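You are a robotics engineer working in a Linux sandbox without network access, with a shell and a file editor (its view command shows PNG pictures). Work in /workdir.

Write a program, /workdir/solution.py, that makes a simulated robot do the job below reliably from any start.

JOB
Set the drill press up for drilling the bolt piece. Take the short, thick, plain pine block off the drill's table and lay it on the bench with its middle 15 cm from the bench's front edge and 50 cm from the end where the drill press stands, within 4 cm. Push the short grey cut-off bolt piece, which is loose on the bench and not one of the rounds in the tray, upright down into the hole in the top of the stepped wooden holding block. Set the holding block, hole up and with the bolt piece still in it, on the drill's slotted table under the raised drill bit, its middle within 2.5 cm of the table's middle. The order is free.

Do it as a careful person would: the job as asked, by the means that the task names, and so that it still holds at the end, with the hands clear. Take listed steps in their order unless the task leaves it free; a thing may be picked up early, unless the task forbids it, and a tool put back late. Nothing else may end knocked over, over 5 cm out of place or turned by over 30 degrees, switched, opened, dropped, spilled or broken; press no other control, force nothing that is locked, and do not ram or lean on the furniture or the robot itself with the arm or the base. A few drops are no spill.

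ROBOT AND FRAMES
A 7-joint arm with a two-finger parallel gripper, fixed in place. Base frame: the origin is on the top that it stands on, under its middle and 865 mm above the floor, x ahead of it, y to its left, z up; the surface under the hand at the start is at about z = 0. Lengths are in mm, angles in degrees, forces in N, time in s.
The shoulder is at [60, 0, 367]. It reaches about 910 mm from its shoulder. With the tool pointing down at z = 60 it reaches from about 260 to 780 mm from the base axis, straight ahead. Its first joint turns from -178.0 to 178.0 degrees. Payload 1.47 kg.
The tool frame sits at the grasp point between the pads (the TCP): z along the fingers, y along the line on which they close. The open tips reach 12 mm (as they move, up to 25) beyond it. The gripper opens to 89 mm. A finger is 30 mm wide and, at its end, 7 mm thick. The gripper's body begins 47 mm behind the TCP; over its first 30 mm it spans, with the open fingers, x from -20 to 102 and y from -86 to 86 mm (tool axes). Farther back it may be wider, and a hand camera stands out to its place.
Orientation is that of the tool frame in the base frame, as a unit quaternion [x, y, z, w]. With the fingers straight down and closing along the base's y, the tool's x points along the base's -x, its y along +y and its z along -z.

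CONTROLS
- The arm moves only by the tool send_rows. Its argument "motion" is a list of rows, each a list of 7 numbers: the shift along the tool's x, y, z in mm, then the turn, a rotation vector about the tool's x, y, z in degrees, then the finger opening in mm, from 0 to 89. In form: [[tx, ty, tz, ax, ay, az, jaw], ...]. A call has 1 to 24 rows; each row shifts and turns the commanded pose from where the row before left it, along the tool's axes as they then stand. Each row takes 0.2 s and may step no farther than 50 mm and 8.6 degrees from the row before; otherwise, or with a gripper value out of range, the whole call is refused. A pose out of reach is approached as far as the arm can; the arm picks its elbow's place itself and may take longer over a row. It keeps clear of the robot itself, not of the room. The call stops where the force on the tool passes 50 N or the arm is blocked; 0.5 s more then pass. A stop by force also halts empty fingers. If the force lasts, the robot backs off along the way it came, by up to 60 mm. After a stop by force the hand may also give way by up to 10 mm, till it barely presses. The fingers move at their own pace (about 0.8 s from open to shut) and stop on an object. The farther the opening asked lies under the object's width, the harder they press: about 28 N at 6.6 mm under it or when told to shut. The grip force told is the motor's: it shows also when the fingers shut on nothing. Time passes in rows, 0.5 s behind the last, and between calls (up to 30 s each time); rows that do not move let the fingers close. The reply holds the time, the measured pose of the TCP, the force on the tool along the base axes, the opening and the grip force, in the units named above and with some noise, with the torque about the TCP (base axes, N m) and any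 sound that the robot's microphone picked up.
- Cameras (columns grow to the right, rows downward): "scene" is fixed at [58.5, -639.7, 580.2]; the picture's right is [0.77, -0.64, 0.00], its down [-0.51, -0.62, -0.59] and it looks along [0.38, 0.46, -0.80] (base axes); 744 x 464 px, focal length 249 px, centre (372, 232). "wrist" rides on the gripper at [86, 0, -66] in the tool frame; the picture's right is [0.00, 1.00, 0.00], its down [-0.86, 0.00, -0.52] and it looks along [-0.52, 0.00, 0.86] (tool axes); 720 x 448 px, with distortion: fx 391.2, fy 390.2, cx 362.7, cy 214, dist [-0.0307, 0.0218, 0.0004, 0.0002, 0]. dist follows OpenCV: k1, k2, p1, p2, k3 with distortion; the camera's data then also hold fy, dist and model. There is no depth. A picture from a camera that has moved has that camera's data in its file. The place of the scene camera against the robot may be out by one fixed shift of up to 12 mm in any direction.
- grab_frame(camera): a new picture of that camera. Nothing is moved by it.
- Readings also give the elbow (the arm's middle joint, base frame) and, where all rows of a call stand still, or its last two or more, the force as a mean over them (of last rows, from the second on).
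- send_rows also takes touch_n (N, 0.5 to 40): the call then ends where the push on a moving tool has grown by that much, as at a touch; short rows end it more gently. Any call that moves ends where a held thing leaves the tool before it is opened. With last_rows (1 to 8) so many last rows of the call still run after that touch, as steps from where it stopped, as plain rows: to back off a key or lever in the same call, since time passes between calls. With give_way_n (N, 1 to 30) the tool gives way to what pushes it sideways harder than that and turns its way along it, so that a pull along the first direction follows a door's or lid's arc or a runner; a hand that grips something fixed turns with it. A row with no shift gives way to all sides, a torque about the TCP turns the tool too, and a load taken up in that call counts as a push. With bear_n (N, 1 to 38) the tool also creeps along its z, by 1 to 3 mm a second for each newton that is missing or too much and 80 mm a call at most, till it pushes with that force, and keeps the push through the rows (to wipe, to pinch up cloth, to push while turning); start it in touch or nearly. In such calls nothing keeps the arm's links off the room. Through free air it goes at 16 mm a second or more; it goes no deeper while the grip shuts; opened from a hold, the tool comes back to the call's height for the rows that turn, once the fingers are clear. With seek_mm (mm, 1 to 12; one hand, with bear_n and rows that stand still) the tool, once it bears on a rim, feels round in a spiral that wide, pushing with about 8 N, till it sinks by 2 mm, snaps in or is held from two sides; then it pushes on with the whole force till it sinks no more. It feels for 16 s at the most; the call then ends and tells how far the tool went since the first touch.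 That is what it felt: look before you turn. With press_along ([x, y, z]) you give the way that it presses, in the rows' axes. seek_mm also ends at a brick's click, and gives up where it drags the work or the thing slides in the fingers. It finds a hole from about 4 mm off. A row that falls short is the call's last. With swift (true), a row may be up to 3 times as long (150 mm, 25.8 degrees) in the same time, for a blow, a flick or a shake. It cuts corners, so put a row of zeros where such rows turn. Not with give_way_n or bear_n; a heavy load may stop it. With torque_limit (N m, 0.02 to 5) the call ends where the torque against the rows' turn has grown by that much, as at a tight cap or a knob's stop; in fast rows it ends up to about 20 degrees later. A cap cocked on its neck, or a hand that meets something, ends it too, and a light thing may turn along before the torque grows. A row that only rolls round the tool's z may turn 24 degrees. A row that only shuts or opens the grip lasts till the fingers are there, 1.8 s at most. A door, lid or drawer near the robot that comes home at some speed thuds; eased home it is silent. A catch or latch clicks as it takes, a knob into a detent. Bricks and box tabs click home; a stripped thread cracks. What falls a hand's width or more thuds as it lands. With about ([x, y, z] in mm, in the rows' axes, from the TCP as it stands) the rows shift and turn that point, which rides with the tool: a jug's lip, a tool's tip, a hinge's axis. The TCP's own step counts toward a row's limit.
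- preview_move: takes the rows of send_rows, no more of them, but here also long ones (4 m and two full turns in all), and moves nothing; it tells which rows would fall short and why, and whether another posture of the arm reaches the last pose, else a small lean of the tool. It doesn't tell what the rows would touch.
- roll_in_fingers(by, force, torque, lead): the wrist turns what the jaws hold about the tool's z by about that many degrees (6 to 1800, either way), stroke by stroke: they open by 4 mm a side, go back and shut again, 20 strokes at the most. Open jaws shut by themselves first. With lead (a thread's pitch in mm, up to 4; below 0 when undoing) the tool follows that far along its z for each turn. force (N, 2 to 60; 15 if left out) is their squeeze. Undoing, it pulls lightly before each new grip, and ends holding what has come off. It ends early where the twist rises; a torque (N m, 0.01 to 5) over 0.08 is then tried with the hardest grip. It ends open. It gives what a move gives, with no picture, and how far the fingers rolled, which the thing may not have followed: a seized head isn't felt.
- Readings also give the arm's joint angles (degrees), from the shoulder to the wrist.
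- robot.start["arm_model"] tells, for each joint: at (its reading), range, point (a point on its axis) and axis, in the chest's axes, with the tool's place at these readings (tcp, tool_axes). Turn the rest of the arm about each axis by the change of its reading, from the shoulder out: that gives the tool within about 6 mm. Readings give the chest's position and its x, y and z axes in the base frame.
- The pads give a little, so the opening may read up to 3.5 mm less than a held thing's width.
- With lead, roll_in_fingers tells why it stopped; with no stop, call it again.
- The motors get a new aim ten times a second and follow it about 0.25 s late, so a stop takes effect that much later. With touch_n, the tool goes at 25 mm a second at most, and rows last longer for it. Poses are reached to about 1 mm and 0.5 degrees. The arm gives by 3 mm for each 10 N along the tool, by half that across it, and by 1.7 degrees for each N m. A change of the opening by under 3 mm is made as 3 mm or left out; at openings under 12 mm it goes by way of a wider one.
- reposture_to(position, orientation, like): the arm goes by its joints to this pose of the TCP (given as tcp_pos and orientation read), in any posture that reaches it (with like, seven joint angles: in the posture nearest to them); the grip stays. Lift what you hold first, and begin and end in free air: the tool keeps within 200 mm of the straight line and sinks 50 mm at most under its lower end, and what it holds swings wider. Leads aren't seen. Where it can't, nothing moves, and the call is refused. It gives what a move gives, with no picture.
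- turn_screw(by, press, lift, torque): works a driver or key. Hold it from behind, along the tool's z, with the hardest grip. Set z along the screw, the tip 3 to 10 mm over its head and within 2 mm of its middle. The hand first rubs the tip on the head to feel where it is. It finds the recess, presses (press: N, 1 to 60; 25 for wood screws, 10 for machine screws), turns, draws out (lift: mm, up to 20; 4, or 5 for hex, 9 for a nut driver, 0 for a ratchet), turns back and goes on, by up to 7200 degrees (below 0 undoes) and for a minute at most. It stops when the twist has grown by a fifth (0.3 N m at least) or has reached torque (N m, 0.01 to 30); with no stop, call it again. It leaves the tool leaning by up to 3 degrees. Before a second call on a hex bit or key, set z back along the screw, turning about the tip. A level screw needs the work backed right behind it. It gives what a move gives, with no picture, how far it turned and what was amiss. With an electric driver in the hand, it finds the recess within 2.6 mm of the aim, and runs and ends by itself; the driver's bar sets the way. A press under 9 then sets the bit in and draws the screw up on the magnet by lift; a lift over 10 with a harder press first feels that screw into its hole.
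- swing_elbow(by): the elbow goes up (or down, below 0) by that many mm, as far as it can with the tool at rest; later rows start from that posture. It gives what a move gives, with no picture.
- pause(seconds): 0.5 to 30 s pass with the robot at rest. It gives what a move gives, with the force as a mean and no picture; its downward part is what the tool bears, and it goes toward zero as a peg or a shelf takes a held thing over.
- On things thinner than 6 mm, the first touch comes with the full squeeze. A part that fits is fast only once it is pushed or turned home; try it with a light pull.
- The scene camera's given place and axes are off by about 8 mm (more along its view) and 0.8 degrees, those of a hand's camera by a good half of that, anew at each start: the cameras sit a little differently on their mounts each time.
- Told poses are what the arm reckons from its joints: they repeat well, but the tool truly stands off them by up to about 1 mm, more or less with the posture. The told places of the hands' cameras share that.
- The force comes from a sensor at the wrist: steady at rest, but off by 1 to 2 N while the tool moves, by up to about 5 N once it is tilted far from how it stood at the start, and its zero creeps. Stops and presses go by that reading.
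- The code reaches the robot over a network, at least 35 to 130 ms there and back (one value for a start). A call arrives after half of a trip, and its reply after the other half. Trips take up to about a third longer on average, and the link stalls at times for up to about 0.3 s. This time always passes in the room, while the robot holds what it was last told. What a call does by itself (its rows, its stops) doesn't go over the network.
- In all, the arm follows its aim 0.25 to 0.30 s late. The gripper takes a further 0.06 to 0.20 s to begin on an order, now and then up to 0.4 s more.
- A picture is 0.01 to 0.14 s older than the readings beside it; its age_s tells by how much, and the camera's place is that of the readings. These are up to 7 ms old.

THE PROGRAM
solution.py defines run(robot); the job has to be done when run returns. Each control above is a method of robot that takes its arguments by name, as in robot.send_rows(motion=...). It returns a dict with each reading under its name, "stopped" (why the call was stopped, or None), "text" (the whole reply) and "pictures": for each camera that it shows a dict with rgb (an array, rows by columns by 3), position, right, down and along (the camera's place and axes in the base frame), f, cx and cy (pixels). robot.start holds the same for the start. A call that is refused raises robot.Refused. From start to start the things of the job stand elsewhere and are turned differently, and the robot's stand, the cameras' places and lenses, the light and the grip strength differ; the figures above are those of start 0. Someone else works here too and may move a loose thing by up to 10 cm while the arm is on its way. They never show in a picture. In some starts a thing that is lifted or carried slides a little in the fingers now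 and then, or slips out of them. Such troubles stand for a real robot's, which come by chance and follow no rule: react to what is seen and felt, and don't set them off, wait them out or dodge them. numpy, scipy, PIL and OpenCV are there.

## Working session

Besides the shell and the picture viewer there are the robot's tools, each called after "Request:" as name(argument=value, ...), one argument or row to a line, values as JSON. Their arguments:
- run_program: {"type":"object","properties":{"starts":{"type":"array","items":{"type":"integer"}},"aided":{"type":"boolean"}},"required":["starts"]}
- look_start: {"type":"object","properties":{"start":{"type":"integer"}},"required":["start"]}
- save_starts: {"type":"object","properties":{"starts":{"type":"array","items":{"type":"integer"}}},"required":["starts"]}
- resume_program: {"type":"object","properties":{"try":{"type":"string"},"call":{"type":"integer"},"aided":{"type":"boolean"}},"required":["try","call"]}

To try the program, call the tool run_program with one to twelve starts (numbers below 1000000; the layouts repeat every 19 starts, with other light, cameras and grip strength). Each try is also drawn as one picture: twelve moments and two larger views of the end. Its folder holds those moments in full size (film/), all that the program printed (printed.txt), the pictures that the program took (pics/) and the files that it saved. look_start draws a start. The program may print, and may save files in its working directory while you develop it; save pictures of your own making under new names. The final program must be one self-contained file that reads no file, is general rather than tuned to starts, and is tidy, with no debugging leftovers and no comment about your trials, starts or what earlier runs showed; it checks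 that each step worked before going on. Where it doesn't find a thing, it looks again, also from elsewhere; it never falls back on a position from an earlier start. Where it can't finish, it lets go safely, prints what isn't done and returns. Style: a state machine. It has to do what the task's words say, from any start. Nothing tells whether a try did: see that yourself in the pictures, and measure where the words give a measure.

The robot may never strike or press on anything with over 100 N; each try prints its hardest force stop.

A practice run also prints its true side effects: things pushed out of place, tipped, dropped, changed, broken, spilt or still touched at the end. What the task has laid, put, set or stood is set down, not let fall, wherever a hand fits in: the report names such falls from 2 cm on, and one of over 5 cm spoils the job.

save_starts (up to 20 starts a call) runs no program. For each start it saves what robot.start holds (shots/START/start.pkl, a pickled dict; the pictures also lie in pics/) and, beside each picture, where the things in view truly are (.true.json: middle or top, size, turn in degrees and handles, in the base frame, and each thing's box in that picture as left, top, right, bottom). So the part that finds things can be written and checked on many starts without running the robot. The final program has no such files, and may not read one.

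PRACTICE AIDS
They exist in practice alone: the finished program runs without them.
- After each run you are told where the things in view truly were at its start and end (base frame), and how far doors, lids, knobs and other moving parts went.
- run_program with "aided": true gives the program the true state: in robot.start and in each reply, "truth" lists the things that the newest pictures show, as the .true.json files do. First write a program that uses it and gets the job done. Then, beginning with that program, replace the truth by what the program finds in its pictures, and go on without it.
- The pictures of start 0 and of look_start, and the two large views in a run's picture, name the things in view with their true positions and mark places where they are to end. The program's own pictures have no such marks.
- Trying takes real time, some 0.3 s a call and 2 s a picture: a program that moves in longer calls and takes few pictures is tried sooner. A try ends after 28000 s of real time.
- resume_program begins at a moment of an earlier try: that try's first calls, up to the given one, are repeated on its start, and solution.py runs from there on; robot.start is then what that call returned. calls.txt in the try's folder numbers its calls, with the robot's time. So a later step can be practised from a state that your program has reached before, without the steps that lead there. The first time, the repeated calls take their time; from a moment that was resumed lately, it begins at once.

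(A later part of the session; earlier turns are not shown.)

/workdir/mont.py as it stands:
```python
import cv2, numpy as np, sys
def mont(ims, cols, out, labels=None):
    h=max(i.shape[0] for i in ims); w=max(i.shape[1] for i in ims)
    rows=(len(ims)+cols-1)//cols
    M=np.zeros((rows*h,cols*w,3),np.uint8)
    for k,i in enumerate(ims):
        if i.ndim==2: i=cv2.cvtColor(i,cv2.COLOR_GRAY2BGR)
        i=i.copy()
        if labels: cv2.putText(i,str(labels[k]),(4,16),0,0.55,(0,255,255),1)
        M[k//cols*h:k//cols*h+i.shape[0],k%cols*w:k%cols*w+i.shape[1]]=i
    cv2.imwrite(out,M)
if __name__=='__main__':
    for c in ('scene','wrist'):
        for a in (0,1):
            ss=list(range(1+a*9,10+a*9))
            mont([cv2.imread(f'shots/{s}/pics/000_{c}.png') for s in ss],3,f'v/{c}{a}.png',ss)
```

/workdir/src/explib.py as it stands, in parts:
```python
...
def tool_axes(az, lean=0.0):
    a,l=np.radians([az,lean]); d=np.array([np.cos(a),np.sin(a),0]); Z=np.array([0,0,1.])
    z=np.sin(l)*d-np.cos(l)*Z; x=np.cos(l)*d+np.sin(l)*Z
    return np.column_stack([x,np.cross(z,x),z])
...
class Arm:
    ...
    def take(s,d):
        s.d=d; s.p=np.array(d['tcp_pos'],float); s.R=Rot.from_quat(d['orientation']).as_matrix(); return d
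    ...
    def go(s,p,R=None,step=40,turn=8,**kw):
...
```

```bash
cd /workdir; for s in 18 2 3 4; do echo == $s; grep -B14 -A2 'tool went' runs/004_start$s/printed.txt | grep 'go err\|^t:\|tcp\|went\|^stopped' | cut -c1-130; done
```

```text
== 18
go err 1.2 0.33 36.5 [285.8, -405.2, 100.0] F [0.1, -0.1, -0.1] T [0.02, 0.02, 0.0] gap 9.6 28.4 q [-59.1, 23.0, -1.6, 129.9, 0.6,
go err 10.9 0.33 40.0 [287.1, -405.4, 86.9] F [-0.2, 0.3, 0.3] T [-0.04, 0.0, 0.0] gap 9.2 27.6 q [-58.9, 25.1, -1.6, 129.5, 0.7, 
t: 48.2
tcp_pos: [290.1, -406.2, 81.3]
the tool went since the first touch: [2.7, -0.5, -5.6]
== 2
go err 0.5 0.03 39.5 [453.9, -596.6, 99.8] F [-0.1, 0.2, -0.2] T [-0.03, -0.02, -0.01] gap 9.2 27.9 q [-55.9, 71.0, -1.7, 42.7, 1.
go err 11.6 0.03 43.4 [453.9, -596.8, 87.6] F [0.2, 0.4, 0.2] T [-0.07, 0.03, 0.0] gap 9.2 28.1 q [-55.9, 72.4, -1.7, 42.0, 1.8, 6
t: 48.8
tcp_pos: [457.2, -596.8, 71.7]
the tool went since the first touch: [2.5, 0.9, -15.7]
== 3
go err 0.7 0.35 35.6 [463.3, -326.5, 99.6] F [0.3, -0.4, 0.2] T [0.06, 0.04, -0.01] gap 9.7 27.9 q [-38.0, 30.2, -1.0, 117.4, 1.1,
go err 11.9 0.38 39.0 [463.3, -326.5, 87.9] F [0.0, -0.2, 0.2] T [0.06, 0.02, 0.0] gap 9.7 28.5 q [-37.8, 31.8, -1.2, 117.2, 1.3, 
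t: 56.2
tcp_pos: [463.8, -326.4, 87.4]
the tool went since the first touch: [0.2, 0.1, -0.9]
== 4
go err 2.1 0.27 37.5 [442.4, -418.3, 99.6] F [-0.1, 0.2, -0.2] T [-0.03, -0.01, 0.01] gap 9.6 27.8 q [-46.6, 37.0, -1.0, 105.2, 1.
go err 11.7 0.27 40.9 [444.4, -417.8, 87.7] F [-0.2, 0.4, 0.2] T [-0.04, -0.02, 0.01] gap 9.6 27.8 q [-46.5, 38.7, -1.0, 104.8, 1.
t: 58.1
tcp_pos: [443.9, -418.3, 87.4]
the tool went since the first touch: [0.0, 0.0, -0.4]
```

Request:
resume_program(
  try="004_start3",
  call=35,
  aided=true,
)

```text
start 3: the program ran to its end; ended at 105 s after 59 calls; force stops 0; side effects: bolt piece is still touched; picture: runs/005_start3/film.png
truly, at the start (base frame, mm): pine packer middle [764.0, -367.0, 151.0], turned -45.0 degrees; workbench top [184.0, 240.0, 0.0], turned -45.0 degrees; cut-off bolt piece middle [368.0, -230.0, 14.0], turned 35.0 degrees; holding block bore top [463.0, -326.0, 23.0], turned -45.0 degrees; split holding block middle [460.0, -321.0, 23.0], turned -45.0 degrees; top of the drill table top [778.0, -353.0, 135.0], turned -45.0 degrees; quill lock lever middle [716.0, -348.0, 407.0], turned to 90.0 degrees (shut 0.0, open 90.0); start button middle [733.0, -394.0, 424.0], slid to -0.0 (shut 0.0, open 4.0); speed dial middle [742.0, -413.0, 454.0], turned to -0.0 degrees (shut 0.0, open 220.0); clamp screw middle [443.0, -209.0, 13.0], turned to -0.0 degrees (shut -6120.0, open 10440.0); chuck collar middle [787.0, -360.0, 350.0], turned to -0.0 degrees (shut 0.0, open 360.0); chuck sleeve middle [787.0, -360.0, 326.0], turned to 0.0 degrees (shut -290.0, open 700.0); stop button middle [762.0, -419.0, 424.0], slid to -0.0 (shut 0.0, open 4.0); clamp pad middle [376.0, -142.0, 12.0],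 slid to 0.0 (shut -34.0, open 58.0); 9.5 mm drill bit middle [787.0, -360.0, 260.0], turned -45.0 degrees; rusty screw clamp middle [394.0, -108.0, 12.0], turned -45.0 degrees
truly, at the end (base frame, mm): pine packer middle [764.0, -367.0, 151.0], turned -45.0 degrees; cut-off bolt piece middle [464.0, -327.0, 60.0], turned 29.0 degrees; holding block bore top [463.0, -326.0, 23.0], turned -45.0 degrees; split holding block middle [460.0, -321.0, 23.0], turned -45.0 degrees; top of the drill table top [778.0, -353.0, 135.0], turned -45.0 degrees; clamp screw middle [443.0, -209.0, 13.0], turned to -0.0 degrees (shut -6120.0, open 10440.0); right bench drawer middle [411.0, -339.0, -122.0], slid to 0.0 (shut 0.0, open 340.0); rusty screw clamp middle [394.0, -108.0, 12.0], turned -45.0 degrees; aluminium round middle [644.0, -173.0, 9.0], turned 57.0 degrees; stock tray middle [629.0, -120.0, 8.0], turned -45.0 degrees; brass round middle [625.0, -112.0, 9.0], turned 115.0 degrees; steel round middle [608.0, -86.0, 9.0], turned 30.0 degrees; aluminium round middle [681.0, -144.0, 9.0], turned 145.0 degrees; brass round middle [663.0, -117.0, 9.0], turned 37.0 degrees; drill table middle [794.0, -333.0, 126.0], turned to 0.0 degrees (shut 0.0, open 60.0); 9.5 mm drill bit middle [787.0, -360.0, 260.0], turned -45.0 degrees
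truly, parts that move: quill lock lever turns from 0 (shut) to 90 (open) degrees: 90 at the start, 90 to 90 on the way, 90 at the end; start button slides from 0 (shut) to 4 (open) mm: -0 at the start, -0 to -0 on the way, -0 at the end; speed dial turns from 0 (shut) to 220 (open) degrees: -0 at the start, -0 to -0 on the way, -0 at the end; clamp screw turns from -6120 (shut) to 10440 (open) degrees: -0 at the start, -0 to -0 on the way, -0 at the end; chuck collar turns from 0 (shut) to 360 (open) degrees: -0 at the start, -0 to -0 on the way, -0 at the end; chuck sleeve turns from -290 (shut) to 700 (open) degrees: 0 at the start, 0 to 0 on the way, 0 at the end; stop button slides from 0 (shut) to 4 (open) mm: -0 at the start, -0 to -0 on the way, -0 at the end; clamp pad slides from -34 (shut) to 58 (open) mm: 0 at the start, 0 to 0 on the way, 0 at the end
```

```bash
cd /workdir; sed 's/  */ /g' runs/005_start3/o.txt | cut -c1-90; cat > z.py <<'E'
import pickle,sys,numpy as np,cv2
from mont import mont
L=pickle.load(open('runs/005_start3/log.pkl','rb'))
D={t:list(d['pictures'].values())[0]['rgb'][...,::-1] for t,d,s in L}
c=lambda t,x,y,w,h,k:cv2.resize((255*(D[t][y:y+h,x:x+w]/255.)**.55).astype('u1'),None,fx=k,fy=k,interpolation=cv2.INTER_CUBIC)
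mont([c('a',315,215,90,140,4),c('b',315,215,90,140,4)],2,'v/z.png')
E
python3 z.py
```

```text
[0. 0. 0.] [0. 0. 0.] [0. 0. 0.] [0.925, -0.381, 0.003, 0.0]
[0. 0. 0.] [0. 0. 0.] [0. 0. 0.] [0.925, -0.381, 0.003, 0.0]
[0.3 0. 0. ] [-0.3 0. 0. ] [-0.3 0. 0. ] [0.925, -0.381, 0.003, 0.0]
[0.6 0. 0. ] [-0.6 0. 0. ] [-0.6 0. 0. ] [0.925, -0.381, 0.003, 0.0]
[0.9 0. 0. ] [0.2 0.2 0. ] [0.1 0.2 0. ] [0.925, -0.381, 0.003, 0.0]
[1.2 0. 0. ] [-0.2 0.2 0. ] [-0.2 0.2 0. ] [0.925, -0.381, 0.003, 0.0]
[1.5 0. 0. ] [-0.5 0.2 0. ] [-0.5 0.2 0. ] [0.925, -0.381, 0.003, 0.0]
[1.2 0. 0. ] [-0.2 0.2 0. ] [-0.2 0.2 0. ] [0.925, -0.381, 0.003, 0.0]
[0.9 0. 0. ] [0.1 0.2 0. ] [0.1 0.2 0. ] [0.925, -0.381, 0.003, 0.0]
[0.6 0. 0. ] [0.4 0.2 0. ] [0.4 0.2 0. ] [0.925, -0.381, 0.003, 0.0]
[0.3 0. 0. ] [-0.5 -0.1 -0.3] [-0.3 0. -0.3] [0.925, -0.381, 0.003, 0.0]
[-0. 0. 0.] [ 0. 0. -0.3] [ 0. 0. -0.3] [0.925, -0.381, 0.003, 0.0]
[-0. 0.3 0. ] [ 0. -0.3 -0.3] [ 0. -0.3 -0.3] [0.925, -0.381, 0.003, 0.0]
[-0. 0.6 0. ] [ 0. -0.6 -0.3] [ 0. -0.6 -0.3] [0.925, -0.381, 0.003, 0.0]
[-0. 0.9 0. ] [-0.1 0.1 0.8] [-0.2 -0. 0.6] [0.925, -0.381, 0.003, 0.0]
[-0. 1.2 0. ] [-0.2 -0.3 0.6] [-0.2 -0.3 0.6] [0.925, -0.381, 0.003, 0.0]
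[-0. 1.5 0. ] [-0.2 -0.6 0.6] [-0.2 -0.6 0.6] [0.925, -0.381, 0.003, 0.0]
[-0. 1.2 0. ] [-0.2 -0.3 0.6] [-0.2 -0.3 0.6] [0.925, -0.381, 0.003, 0.0]
[-0. 0.9 0. ] [-0.2 -0. 0.6] [-0.2 -0. 0.6] [0.925, -0.381, 0.003, 0.0]
[-0. 0.6 0. ] [-0.2 0.3 0.6] [-0.2 0.3 0.6] [0.925, -0.381, 0.003, 0.0]
[-0. 0.3 0. ] [-0.3 -0.3 0.8] [-0.2 -0.1 0.8] [0.925, -0.381, 0.003, 0.0]
[-0. -0. 0.] [-0.2 0.2 0.8] [-0.2 0.2 0.7] [0.925, -0.381, 0.003, 0.0]
[-0. -0. -5.] [-0.3 0.1 0.2] [-0.3 0.1 0.4] [0.925, -0.381, 0.003, 0.0]
[-0. -0. 0.] [-0.3 0.2 0.3] [-0.2 0.1 0.3] [0.925, -0.381, 0.003, 0.0]
[-0. -0. -5.] [0. 0. 0.2] [-0.1 0.1 0.2] [0.925, -0.381, 0.003, 0.0]
[-0. -0. -7.] [-0.2 0. 0.1] [-0.2 0. 0.1] [0.925, -0.381, 0.003, 0.0]
[-0. -0. -5.] [-0.3 0. 0. ] [-0.2 0. 0. ] [0.925, -0.381, 0.003, 0.0]
[-0. -0. -7.] [-0.3 0. 0.9] [-0.2 0.2 -0.3] [0.925, -0.381, 0.003, 0.0]
[ 463.7 -326.5 88.1] stopped in row 8: the force on the tool changed by as much as was ask
```

View /workdir/v/z.png

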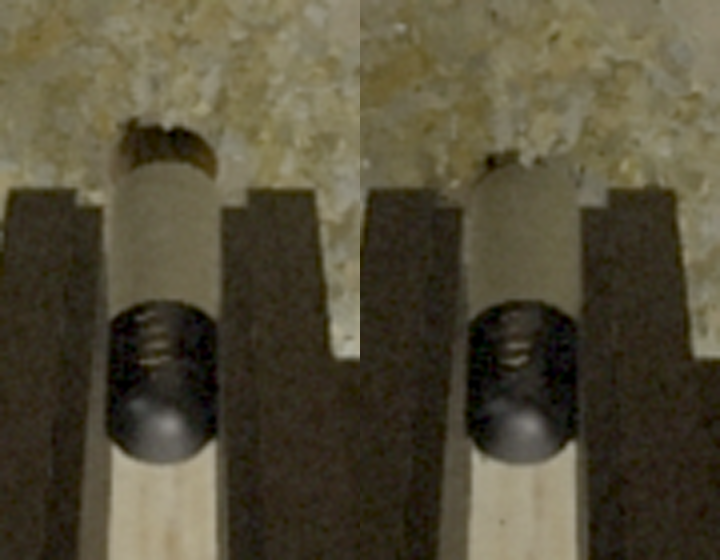

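```bash
cd /workdir
cat > src/exp5.py <<'E'
def run(robot):
    A=Arm(robot); A.jaw=0; A.show=lambda *a:None; Z=np.array([0,0,1.]); out=open('o.txt','w')
    az=-45; d=tool_axes(az,0)[:,0]; y=tool_axes(az,0)[:,1]
    Bt=np.array([0,0,41.3]); hole=np.array([463.4,-326.2,46.5])
    foot=lambda:A.p+A.R@Bt
    def rel(): e=foot()-hole; return np.round([e@d,e@y,e[2]],1).tolist()
    def tr():
        T={t['name']:t for t in robot.grab_frame(camera='scene')['truth']+robot.grab_frame(camera='wrist')['truth']}; b=T['cut-off bolt piece']; h=T['split holding block']
        return b['centre'],b['tilt'],h['centre'],h['yaw'],h['tilt']
    for mode,tilt,ex,ey in [('b',15,0,0),('b',15,0,1),('b',15,1.5,-1.5),('b',15,-1.5,1.5),('b',15,0,-2.5),('p',15,0,0),('p',15,0,1),('p',15,1.5,-1.5),('p',15,-1.5,1.5),('p',15,0,-2.5)]:
        R=tool_axes(az,tilt); tgt=hole+(3+ex)*d+ey*y+6*Z-R@Bt
        A.go(tgt,R); A.go(tgt,R); r0=rel()
        A.go(A.p-10*Z,step=1,touch_n=2); r1=rel()
        dn=A.R.T@-Z
        if mode=='b':
            A.take(robot.send_rows(motion=[[*map(float,A.R.T@(-0.7*d)),0,0,0,0]]*8,bear_n=3,press_along=dn.tolist())); r2=rel(); f2=A.d['force']; s2=A.d['stopped']
            A.take(robot.send_rows(motion=[[0,0,0,0,-tilt/8,0,0]]*8+[[0]*7]*3,bear_n=3,about=Bt.tolist())); r3=rel(); f3=A.d['force']
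        else:
            A.take(robot.send_rows(motion=[[*map(float,A.R.T@(-0.7*d-0.3*Z)),0,0,0,0]]*8)); r2=rel(); f2=A.d['force']; s2=A.d['stopped']
            A.take(robot.send_rows(motion=[[0,0,0.3,0,-tilt/8,0,0]]*8,about=Bt.tolist())); r3=rel(); f3=A.d['force']
        A.go(A.p-Z*(foot()[2]-36),step=1.5,touch_n=10); r4=rel(); f4=A.d['force']
        print(mode,ex,ey,'hov',r0,'touch',r1,'slid',r2,f2,s2,'up',r3,f3,'push',r4,tr(),file=out,flush=True)
        if r4[2]<-4: hole[:2]=foot()[:2]
        A.go(A.p+Z*(56-foot()[2]),step=3)
E
cat src/explib.py src/exp5.py > solution.py
```

```text
(no output)
```

Request:
resume_program(
  try="004_start3",
  call=35,
  aided=true,
)

```text
start 3: the program ran to its end; ended at 158 s after 90 calls; force stops 0; side effects: bolt piece is still touched; picture: runs/006_start3/film.png
truly, at the start (base frame, mm): pine packer middle [764.0, -367.0, 151.0], turned -45.0 degrees; workbench top [184.0, 240.0, 0.0], turned -45.0 degrees; cut-off bolt piece middle [368.0, -230.0, 14.0], turned 35.0 degrees; holding block bore top [463.0, -326.0, 23.0], turned -45.0 degrees; split holding block middle [460.0, -321.0, 23.0], turned -45.0 degrees; top of the drill table top [778.0, -353.0, 135.0], turned -45.0 degrees; quill lock lever middle [716.0, -348.0, 407.0], turned to 90.0 degrees (shut 0.0, open 90.0); start button middle [733.0, -394.0, 424.0], slid to -0.0 (shut 0.0, open 4.0); speed dial middle [742.0, -413.0, 454.0], turned to -0.0 degrees (shut 0.0, open 220.0); clamp screw middle [443.0, -209.0, 13.0], turned to -0.0 degrees (shut -6120.0, open 10440.0); chuck collar middle [787.0, -360.0, 350.0], turned to -0.0 degrees (shut 0.0, open 360.0); chuck sleeve middle [787.0, -360.0, 326.0], turned to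 0.0 degrees (shut -290.0, open 700.0); stop button middle [762.0, -419.0, 424.0], slid to -0.0 (shut 0.0, open 4.0); clamp pad middle [376.0, -142.0, 12.0], slid to 0.0 (shut -34.0, open 58.0); 9.5 mm drill bit middle [787.0, -360.0, 260.0], turned -45.0 degrees; rusty screw clamp middle [394.0, -108.0, 12.0], turned -45.0 degrees
truly, at the end (base frame, mm): pine packer middle [764.0, -367.0, 151.0], turned -45.0 degrees; cut-off bolt piece middle [451.0, -310.0, 67.0], turned 35.0 degrees; holding block bore top [451.0, -311.0, 23.0], turned -45.0 degrees; split holding block middle [447.0, -307.0, 23.0], turned -45.0 degrees; top of the drill table top [778.0, -353.0, 135.0], turned -45.0 degrees; clamp screw middle [443.0, -209.0, 13.0], turned to 0.0 degrees (shut -6120.0, open 10440.0); clamp pad middle [376.0, -142.0, 12.0], slid to 0.0 (shut -34.0, open 58.0); right bench drawer middle [411.0, -339.0, -122.0], slid to 0.0 (shut 0.0, open 340.0); rusty screw clamp middle [394.0, -108.0, 12.0], turned -45.0 degrees; aluminium round middle [644.0, -173.0, 9.0], turned 57.0 degrees; steel round middle [578.0, -97.0, 9.0], turned 70.0 degrees; stock tray middle [629.0, -120.0, 8.0], turned -45.0 degrees; brass round middle [625.0, -112.0, 9.0], turned 115.0 degrees; steel round middle [608.0, -86.0, 9.0], turned 30.0 degrees; aluminium round middle [681.0, -144.0, 9.0], turned 145.0 degrees; brass round middle [663.0, -117.0, 9.0], turned 37.0 degrees
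truly, parts that move: quill lock lever turns from 0 (shut) to 90 (open) degrees: 90 at the start, 90 to 90 on the way, 90 at the end; start button slides from 0 (shut) to 4 (open) mm: -0 at the start, -0 to -0 on the way, -0 at the end; speed dial turns from 0 (shut) to 220 (open) degrees: -0 at the start, -0 to -0 on the way, -0 at the end; clamp screw turns from -6120 (shut) to 10440 (open) degrees: -0 at the start, -0 to -0 on the way, 0 at the end; chuck collar turns from 0 (shut) to 360 (open) degrees: -0 at the start, -0 to -0 on the way, -0 at the end; chuck sleeve turns from -290 (shut) to 700 (open) degrees: 0 at the start, 0 to 0 on the way, 0 at the end; stop button slides from 0 (shut) to 4 (open) mm: -0 at the start, -0 to -0 on the way, -0 at the end; clamp pad slides from -34 (shut) to 58 (open) mm: 0 at the start, 0 to 0 on the way, 0 at the end
```

```bash
cd /workdir; sed 's/, /,/g; s/\.0\b//g' runs/006_start3/o.txt | cut -c1-330
```

```text
b 0 0 hov [2.6,0.2,5.9] touch [3,0.1,0.5] slid [-3.2,0.3,-2] [-0.3,0.8,1.7] None up [-2.7,-0,-11.7] [-0.2,-0.2,0.3] push [-2.5,-0.3,-10.8] ([462,-324,49],1,[459,-320,23],-46,0)
b 0 1 hov [4,0.7,6] touch [3.9,0.6,0.7] slid [-1.6,0.7,-2.5] [0.7,0,3] None up [-2.3,1.2,-11.3] [-0.1,-0.5,0.1] push [-2.6,1.1,-10.6] ([459,-323,50],2,[456,-319,23],-47,0)
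b 1.5 -1.5 hov [4.5,-1.2,6] touch [4.4,-1.4,0.9] slid [-1.9,-1.6,-1.3] [0,0.2,0.1] None up [-0.8,-1.9,-10.8] [0,-0.1,0.1] push [-0.8,-1.9,-10.8] ([460,-322,50],3,[457,-318,23],-46,0)
b -1.5 1.5 hov [0.9,2.3,5.5] touch [1.5,2.4,0.8] slid [-2.7,2.1,1.3] [1.5,-1,3.1] None up [-5.4,2.1,0.5] [0,-0.4,1.1] push [-3.4,2.2,-0.2] ([456,-320,60],0,[454,-315,23],-47,0)
b 0 -2.5 hov [3.6,-2.9,6.2] touch [3.5,-3,1] slid [-1.2,-3.2,1] [1.1,-1.3,3.2] None up [-2.8,-2.9,-0.3] [-0.2,0.5,2.8] push [-2.6,-3.1,-0.5] ([460,-317,61],1,[453,-314,23],-47,0)
p 0 0 hov [2.9,0.7,6.3] touch [2.8,0.7,0.3] slid [-4,0.6,-2.9] [-0.6,0.6,0.1] None up [-3.1,0.2,-4.4] [0.1,-0.4,-0.3] push [-3.1,0.1,-11.1] ([458,-319,49],2,[454,-314,23],-46,0)
p 0 1 hov [3.1,1.8,5.7] touch [3.6,0.6,0.8] slid [-2.6,0.5,-1.6] [0,0.2,-0.1] None up [-2.6,0.6,-2.9] [0,-0.1,-0.6] push [-2.7,0.6,-12] ([455,-317,48],2,[452,-313,23],-46,0)
p 1.5 -1.5 hov [4.6,-1.3,5.9] touch [4.4,-0.9,1] slid [-0.9,-1.4,0.9] [1.2,-1.5,3.2] None up [-1.8,-1.4,-3.8] [-0.5,-0.7,0.2] push [-1.2,-1.3,-10.4] ([455,-316,50],2,[452,-311,23],-44,0)
p -1.5 1.5 hov [1,1.3,6] touch [1.4,1.2,1.4] slid [-3,1.4,1.5] [1.3,-0.6,5.3] None up [-4.1,1.5,0.1] [-0.7,0,8.1] push [-2.3,1.2,-5.1] ([452,-314,61],6,[448,-309,23],-45,0)
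p 0 -2.5 hov [3.2,-2.3,6.3] touch [2.8,-2.4,-3.5] slid [-2.2,-2.1,-3.6] [1.1,-1.1,3.8] None up [-3.7,-2,-5.1] [-2,0.8,7.5] push [-1.6,-1.6,-5.8] ([452,-311,61],10,[447,-308,23],-45,0)
```

```bash
cd /workdir
cat > src/vis1.py <<'E'
import numpy as np, cv2
from scipy.optimize import least_squares
from scipy.spatial.transform import Rotation

UP = np.array([0.0, 0.0, 1.0])


def heading(deg):
    """Level unit vector at this azimuth."""
    return np.array([np.cos(np.radians(deg)), np.sin(np.radians(deg)), 0.0])


def azimuth(v):
    return float(np.degrees(np.arctan2(v[1], v[0])))


def wrap(deg, period=360.0):
    return (deg + period / 2) % period - period / 2


def at(p, z):
    return np.array([p[0], p[1], z], float)


class View:
    """A picture with its camera; mount corrects the camera's told place and axes."""

    def __init__(self, picture, mount=np.zeros(6)):
        self.picture = picture
        self.rgb = np.asarray(picture["rgb"], np.float32)
        told = np.column_stack([picture[k] for k in ("right", "down", "along")])
        self.axes = (Rotation.from_matrix(told) * Rotation.from_rotvec(mount[3:], degrees=True)).as_matrix()
        self.eye = np.asarray(picture["position"], float) + told @ mount[:3]
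        self.focal = np.array([picture["f"], picture.get("fy", picture["f"])])
        self.centre = np.array([picture["cx"], picture["cy"]])
        self.dist = np.asarray(picture.get("dist", np.zeros(5)), float)

    def _distort(self, n):
        k1, k2, p1, p2, k3 = self.dist
        x, y = n[..., 0], n[..., 1]
        r = np.minimum(x * x + y * y, 4.0)
        s = 1 + r * (k1 + r * (k2 + r * k3))
        return np.stack([x * s + 2 * p1 * x * y + p2 * (r + 2 * x * x),
                         y * s + p1 * (r + 2 * y * y) + 2 * p2 * x * y], -1)

    def pixel(self, points):
        c = (np.asarray(points, float) - self.eye) @ self.axes
        n = np.clip(c[..., :2] / np.maximum(c[..., 2:], 1e-3), -9, 9)
        return self._distort(n) * self.focal + self.centre

    def ray(self, pixels):
        seen = (np.asarray(pixels, float) - self.centre) / self.focal
        n = seen
        for _ in range(4):
            n = n + seen - self._distort(n)
        return np.concatenate([n, np.ones_like(n[..., :1])], -1) @ self.axes.T

    def point(self, pixels, z):
        """Where the rays of these pixels meet the level plane at height z."""
        d = self.ray(pixels)
        return self.eye + d * (z - self.eye[2]) / np.minimum(d[..., 2:], -1e-3)


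class Grid:
    """A square, level raster round a point, for pictures redrawn as seen from straight above."""

    def __init__(self, middle, half, step):
        self.step = step
        self.size = 2 * int(half / step) + 1
        self.origin = np.asarray(middle[:2], float) - self.size // 2 * step
        self.xy = self.place(np.dstack(np.meshgrid(np.arange(self.size), np.arange(self.size))))

    def place(self, cells):
        return self.origin + np.asarray(cells) * self.step

    def cell(self, points):
        return (np.asarray(points)[..., :2] - self.origin) / self.step

    def draw(self, view, image, z=0.0):
        px = view.pixel(np.dstack([self.xy, np.full(self.xy.shape[:2], z)])).astype(np.float32)
        return cv2.remap(image, px, None, cv2.INTER_LINEAR)


def blur(image, sigma):
    return cv2.GaussianBlur(np.asarray(image, np.float32), (0, 0), sigma)


def disc(radius):
    return cv2.getStructuringElement(cv2.MORPH_ELLIPSE, (2 * int(radius) + 1,) * 2)
E
cat > data.py <<'E'
import pickle, numpy as np, glob
def load(run):
    L=pickle.load(open(f'runs/{run}/log.pkl','rb')); out=[]
    for tag,d,st in L:
        if 'wrist' in d['pictures']: out.append((tag,d['pictures']['wrist'],{t['name']:t for t in d.get('truth',[])},st))
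    return out
RUNS=['004_start%d'%s for s in (15,18,2,3,4,11)]
E
cat > z.py <<'E'
import sys; sys.path.insert(0,'src')
from vis1 import *; from data import *; from mont import mont
ims=[]
for s in range(20):
    d=pickle.load(open(f'shots/{s}/start.pkl','rb')); p=d['pictures']['wrist']; R=Rotation.from_quat(d['orientation']).as_matrix()
    if s<8: print(s,np.round(R.T@(p['position']-d['tcp_pos']),1),np.round(R.T@p['along'],3),p['f'],p['cx'],p['cy'],p['dist'])
for r,k in ((RUNS[1],1),(RUNS[2],3),(RUNS[4],3)):
    p=load(r)[k][1]; im=blur(p['rgb'],1)+4; l=np.log(im)
    a=l[...,0]-l[...,1]; b=l[...,1]-l[...,2]
    ims+=[p['rgb'][...,::-1],cv2.applyColorMap(np.clip(a*500,0,255).astype('u1'),cv2.COLORMAP_TURBO),cv2.applyColorMap(np.clip(b*250,0,255).astype('u1'),cv2.COLORMAP_TURBO)]
mont([cv2.resize(np.ascontiguousarray(i),None,fx=.8,fy=.8,interpolation=cv2.INTER_AREA) for i in ims],3,'v/z.png')
E
python3 z.py
```

```text
0 [ 86.4   0.8 -66.7] [-0.516 -0.001  0.857] 391.2 362.7 214.0 [-0.0307  0.0218  0.0004  0.0002  0.    ]
1 [ 86.4   0.8 -66.7] [-0.516 -0.     0.856] 391.2 362.7 214.0 [-0.0307  0.0218  0.0004  0.0002  0.    ]
2 [ 86.6  -0.7 -66.4] [-0.516 -0.001  0.856] 391.2 362.7 214.0 [-0.0307  0.0218  0.0004  0.0002  0.    ]
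3 [ 85.7  -0.5 -66.6] [-0.517 -0.001  0.856] 391.2 362.7 214.0 [-0.0307  0.0218  0.0004  0.0002  0.    ]
4 [ 87.3   0.1 -66.9] [-0.519  0.     0.855] 391.2 362.7 214.0 [-0.0307  0.0218  0.0004  0.0002  0.    ]
5 [ 86.8  -0.3 -66.5] [-0.518  0.002  0.856] 391.2 362.7 214.0 [-0.0307  0.0218  0.0004  0.0002  0.    ]
6 [ 85.8   0.3 -66.7] [-0.518  0.001  0.855] 391.2 362.7 214.0 [-0.0307  0.0218  0.0004  0.0002  0.    ]
7 [ 85.8   0.6 -66.6] [-0.517  0.001  0.856] 391.2 362.7 214.0 [-0.0307  0.0218  0.0004  0.0002  0.    ]
```

View /workdir/v/z.png

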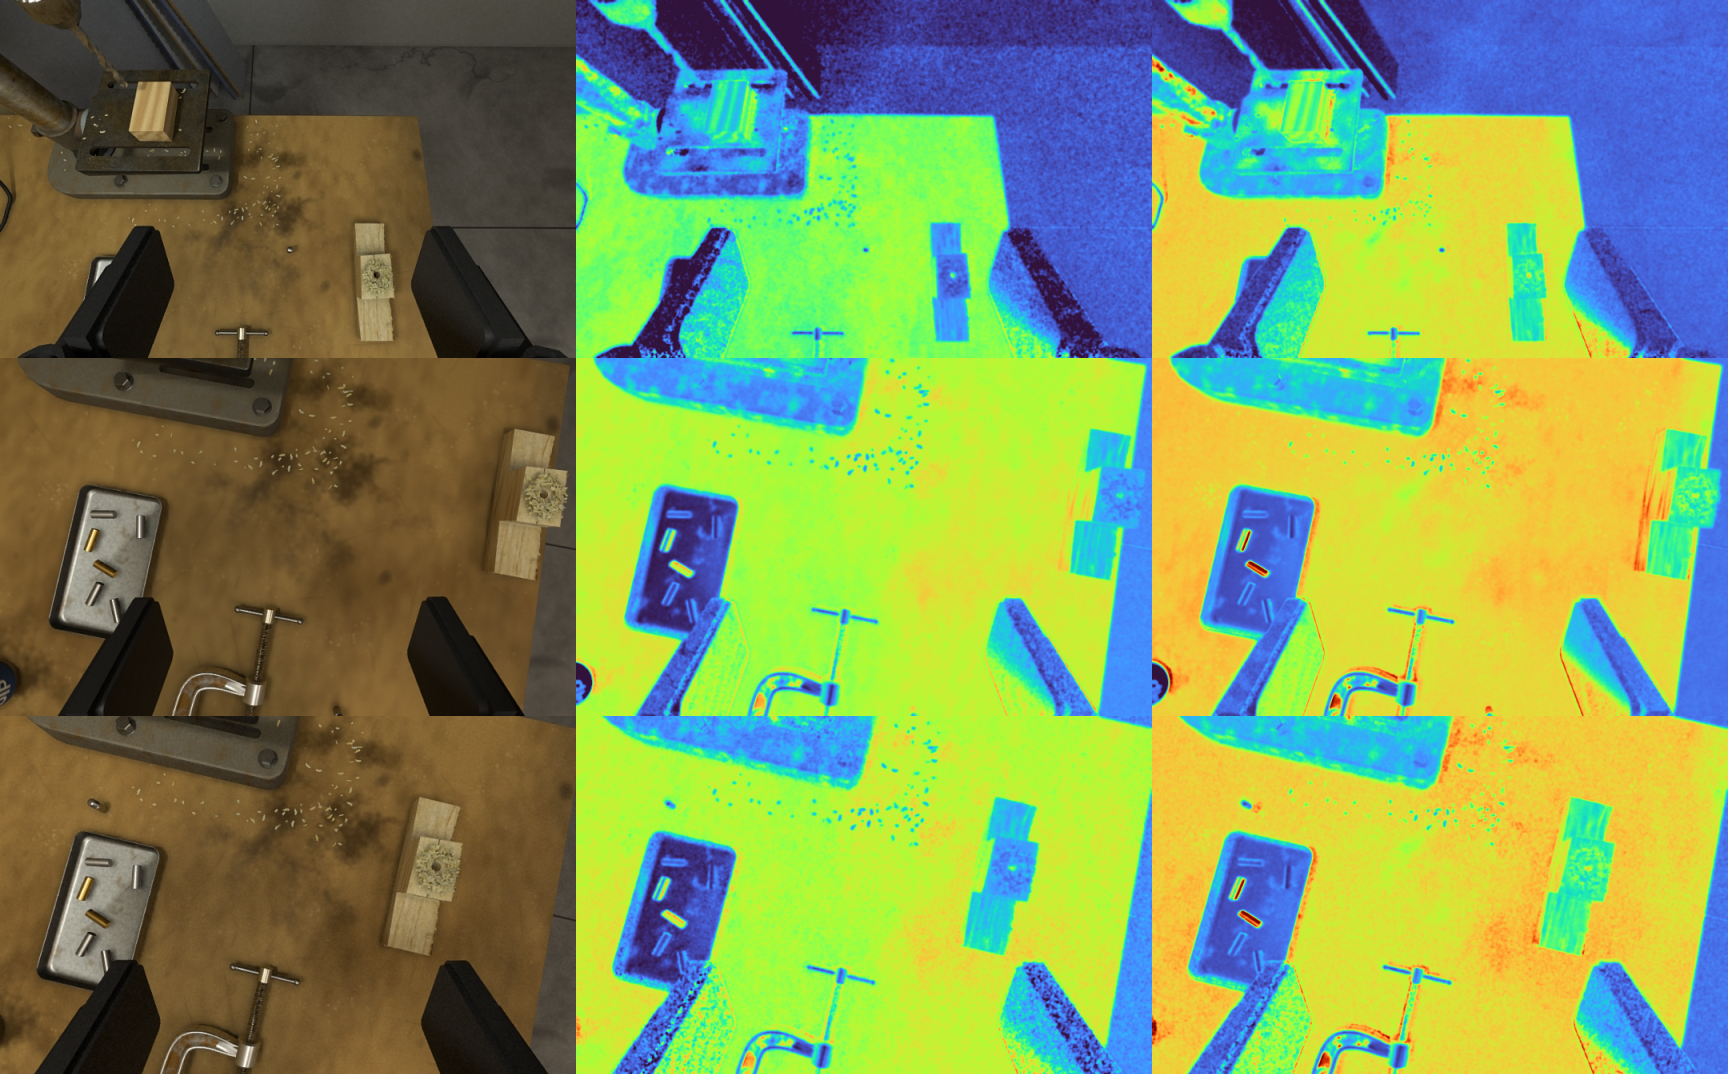

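```bash
cd /workdir && ls && cat src/explib.py
```

```text
data.py
dump.py
geo.py
iktab.py
mont.py
orth.py
pics
runs
shots
showlog.py
solution.py
src
start0
v
z.py
import numpy as np, cv2, pickle
from scipy.spatial.transform import Rotation as Rot
from scipy.optimize import least_squares
def tool_axes(az, lean=0.0):
    a,l=np.radians([az,lean]); d=np.array([np.cos(a),np.sin(a),0]); Z=np.array([0,0,1.])
    z=np.sin(l)*d-np.cos(l)*Z; x=np.cos(l)*d+np.sin(l)*Z
    return np.column_stack([x,np.cross(z,x),z])
class Kin:
    def __init__(s,st):
        m=st['arm_model']; C=np.array(st['chest axes']).T; c=np.array(st['chest position'])
        s.q0=np.array(m['at']); s.lim=np.array(m['range'])
        s.pt=np.array(m['point'])@C.T+c; s.ax=np.array(m['axis'])@C.T
        s.ax/=np.linalg.norm(s.ax,axis=1)[:,None]
        s.p=C@m['tcp']+c; s.R=C@np.array(m['tool_axes']).T
    def fk(s,q):
        Rs=Rot.from_rotvec(s.ax*np.radians(np.array(q)-s.q0)[:,None]).as_matrix()
        R=np.eye(3); t=np.zeros(3); pts=[]
        for i in range(7):
            pts.append(R@s.pt[i]+t)
            t=t+R@(s.pt[i]-Rs[i]@s.pt[i]); R=R@Rs[i]
        return R@s.p+t,R@s.R,np.array(pts)
    def ik(s,p,R):
        az=np.degrees(np.arctan2(p[1]-s.pt[0][1],p[0]-s.pt[0][0]))
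        xa=np.degrees(np.arctan2(R[0,1],-R[1,1]))
        seed=np.array([az,0,0,90,0,60,np.clip((az-xa+180)%360-180,-170,170)])
        def f(q):
            P,Q,_=s.fk(q)
            return np.r_[P-p,300*Rot.from_matrix(Q@R.T).as_rotvec(),0.02*q[2],0.02*q[4]]
        r=least_squares(f,seed,bounds=(s.lim[:,0],s.lim[:,1]))
        return r.x,np.linalg.norm(r.fun[:6])
class Arm:
    def __init__(s,robot):
        s.r=robot; s.kin=Kin(robot.start) if 'arm_model' in robot.start else None; s.jaw=89; s.take(robot.start); s.log=[]
    def take(s,d):
        s.d=d; s.p=np.array(d['tcp_pos'],float); s.R=Rot.from_quat(d['orientation']).as_matrix(); return d
    def show(s,tag=''):
        d=s.d; print(tag,d['t'],d['tcp_pos'],'F',d['force'],'T',d['wrist_torque'],'gap',d['finger_gap'],d['grasp_force'],'q',d['joint angles'],d['stopped'])
    def go(s,p,R=None,step=40,turn=8,**kw):
        R=s.R if R is None else R; p=np.array(p,float)
        rv=Rot.from_matrix(s.R.T@R).as_rotvec(); d=p-s.p
        n=max(1,int(np.ceil(max(np.linalg.norm(d)/step,np.degrees(np.linalg.norm(rv))/turn))))
        rows=[]; Q=s.R
        for i in range(n):
            rows.append([*map(float,Q.T@d/n),*map(float,np.degrees(rv)/n),float(s.jaw)]); Q=Q@Rot.from_rotvec(rv/n).as_matrix()
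        for i in range(0,n,24):
            d=s.take(s.r.send_rows(motion=rows[i:i+24],**kw))
            if d['stopped']: break
        s.show('go err %.1f %.2f'%(np.linalg.norm(s.p-p),np.degrees(Rot.from_matrix(s.R.T@R).magnitude())))
        return d
    def grip(s,j):
        s.jaw=j; d=s.take(s.r.send_rows(motion=[[0,0,0,0,0,0,j]])); s.show('grip'); return d
    def repose(s,p,R):
        q,e=s.kin.ik(np.array(p,float),R)
        d=s.take(s.r.reposture_to(position=list(map(float,p)),orientation=Rot.from_matrix(R).as_quat().tolist(),like=q.tolist())); s.show('repose %s'%np.round(q)); return d
    def pic(s,tag,cam='wrist'):
        d=s.r.grab_frame(camera=cam); s.log.append((tag,d,s.d)); return d
    def save(s): pickle.dump(s.log,open('log.pkl','wb'))
def ik5(s,p,R):
    az=np.degrees(np.arctan2(p[1]-s.pt[0][1],p[0]-s.pt[0][0]))
    xa=np.degrees(np.arctan2(R[0,1],-R[1,1]))
    seed=np.array([az,30 if p[2]<300 else -20,0,120,0,20,np.clip((az-xa+180)%360-180,-170,170)])
    def f(q):
        P,Q,_=s.fk(q)
        return np.r_[P-p,300*Rot.from_matrix(Q@R.T).as_rotvec(),0.01*q[2],0.03*q[4]]
    r=least_squares(f,seed,bounds=(s.lim[:,0],s.lim[:,1]))
    return r.x,np.linalg.norm(r.fun[:6])
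Kin.ik=ik5
def travel(s,p,R):
    def split(qa,pa,Ra,pb,Rb,n):
        qb,e=s.kin.ik(pb,Rb); pm=(pa+pb)/2; Rm=Ra@Rot.from_rotvec(Rot.from_matrix(Ra.T@Rb).as_rotvec()/2).as_matrix()
        P,Q,_=s.kin.fk((qa+qb)/2)
        if n==0 or (P[2]>pm[2]-6 and np.linalg.norm(P-pm)<30 and np.linalg.norm(Q[2]-Rm[2])<0.1): return [(pb,Rb,qb)]
        a=split(qa,pa,Ra,pm,Rm,n-1)
        return a+split(a[-1][2],pm,Rm,pb,Rb,n-1)
    for pb,Rb,qb in split(np.array(s.d['joint angles']),s.p,s.R,np.array(p,float),R,2): s.repose(pb,Rb)
Arm.travel=travel
```

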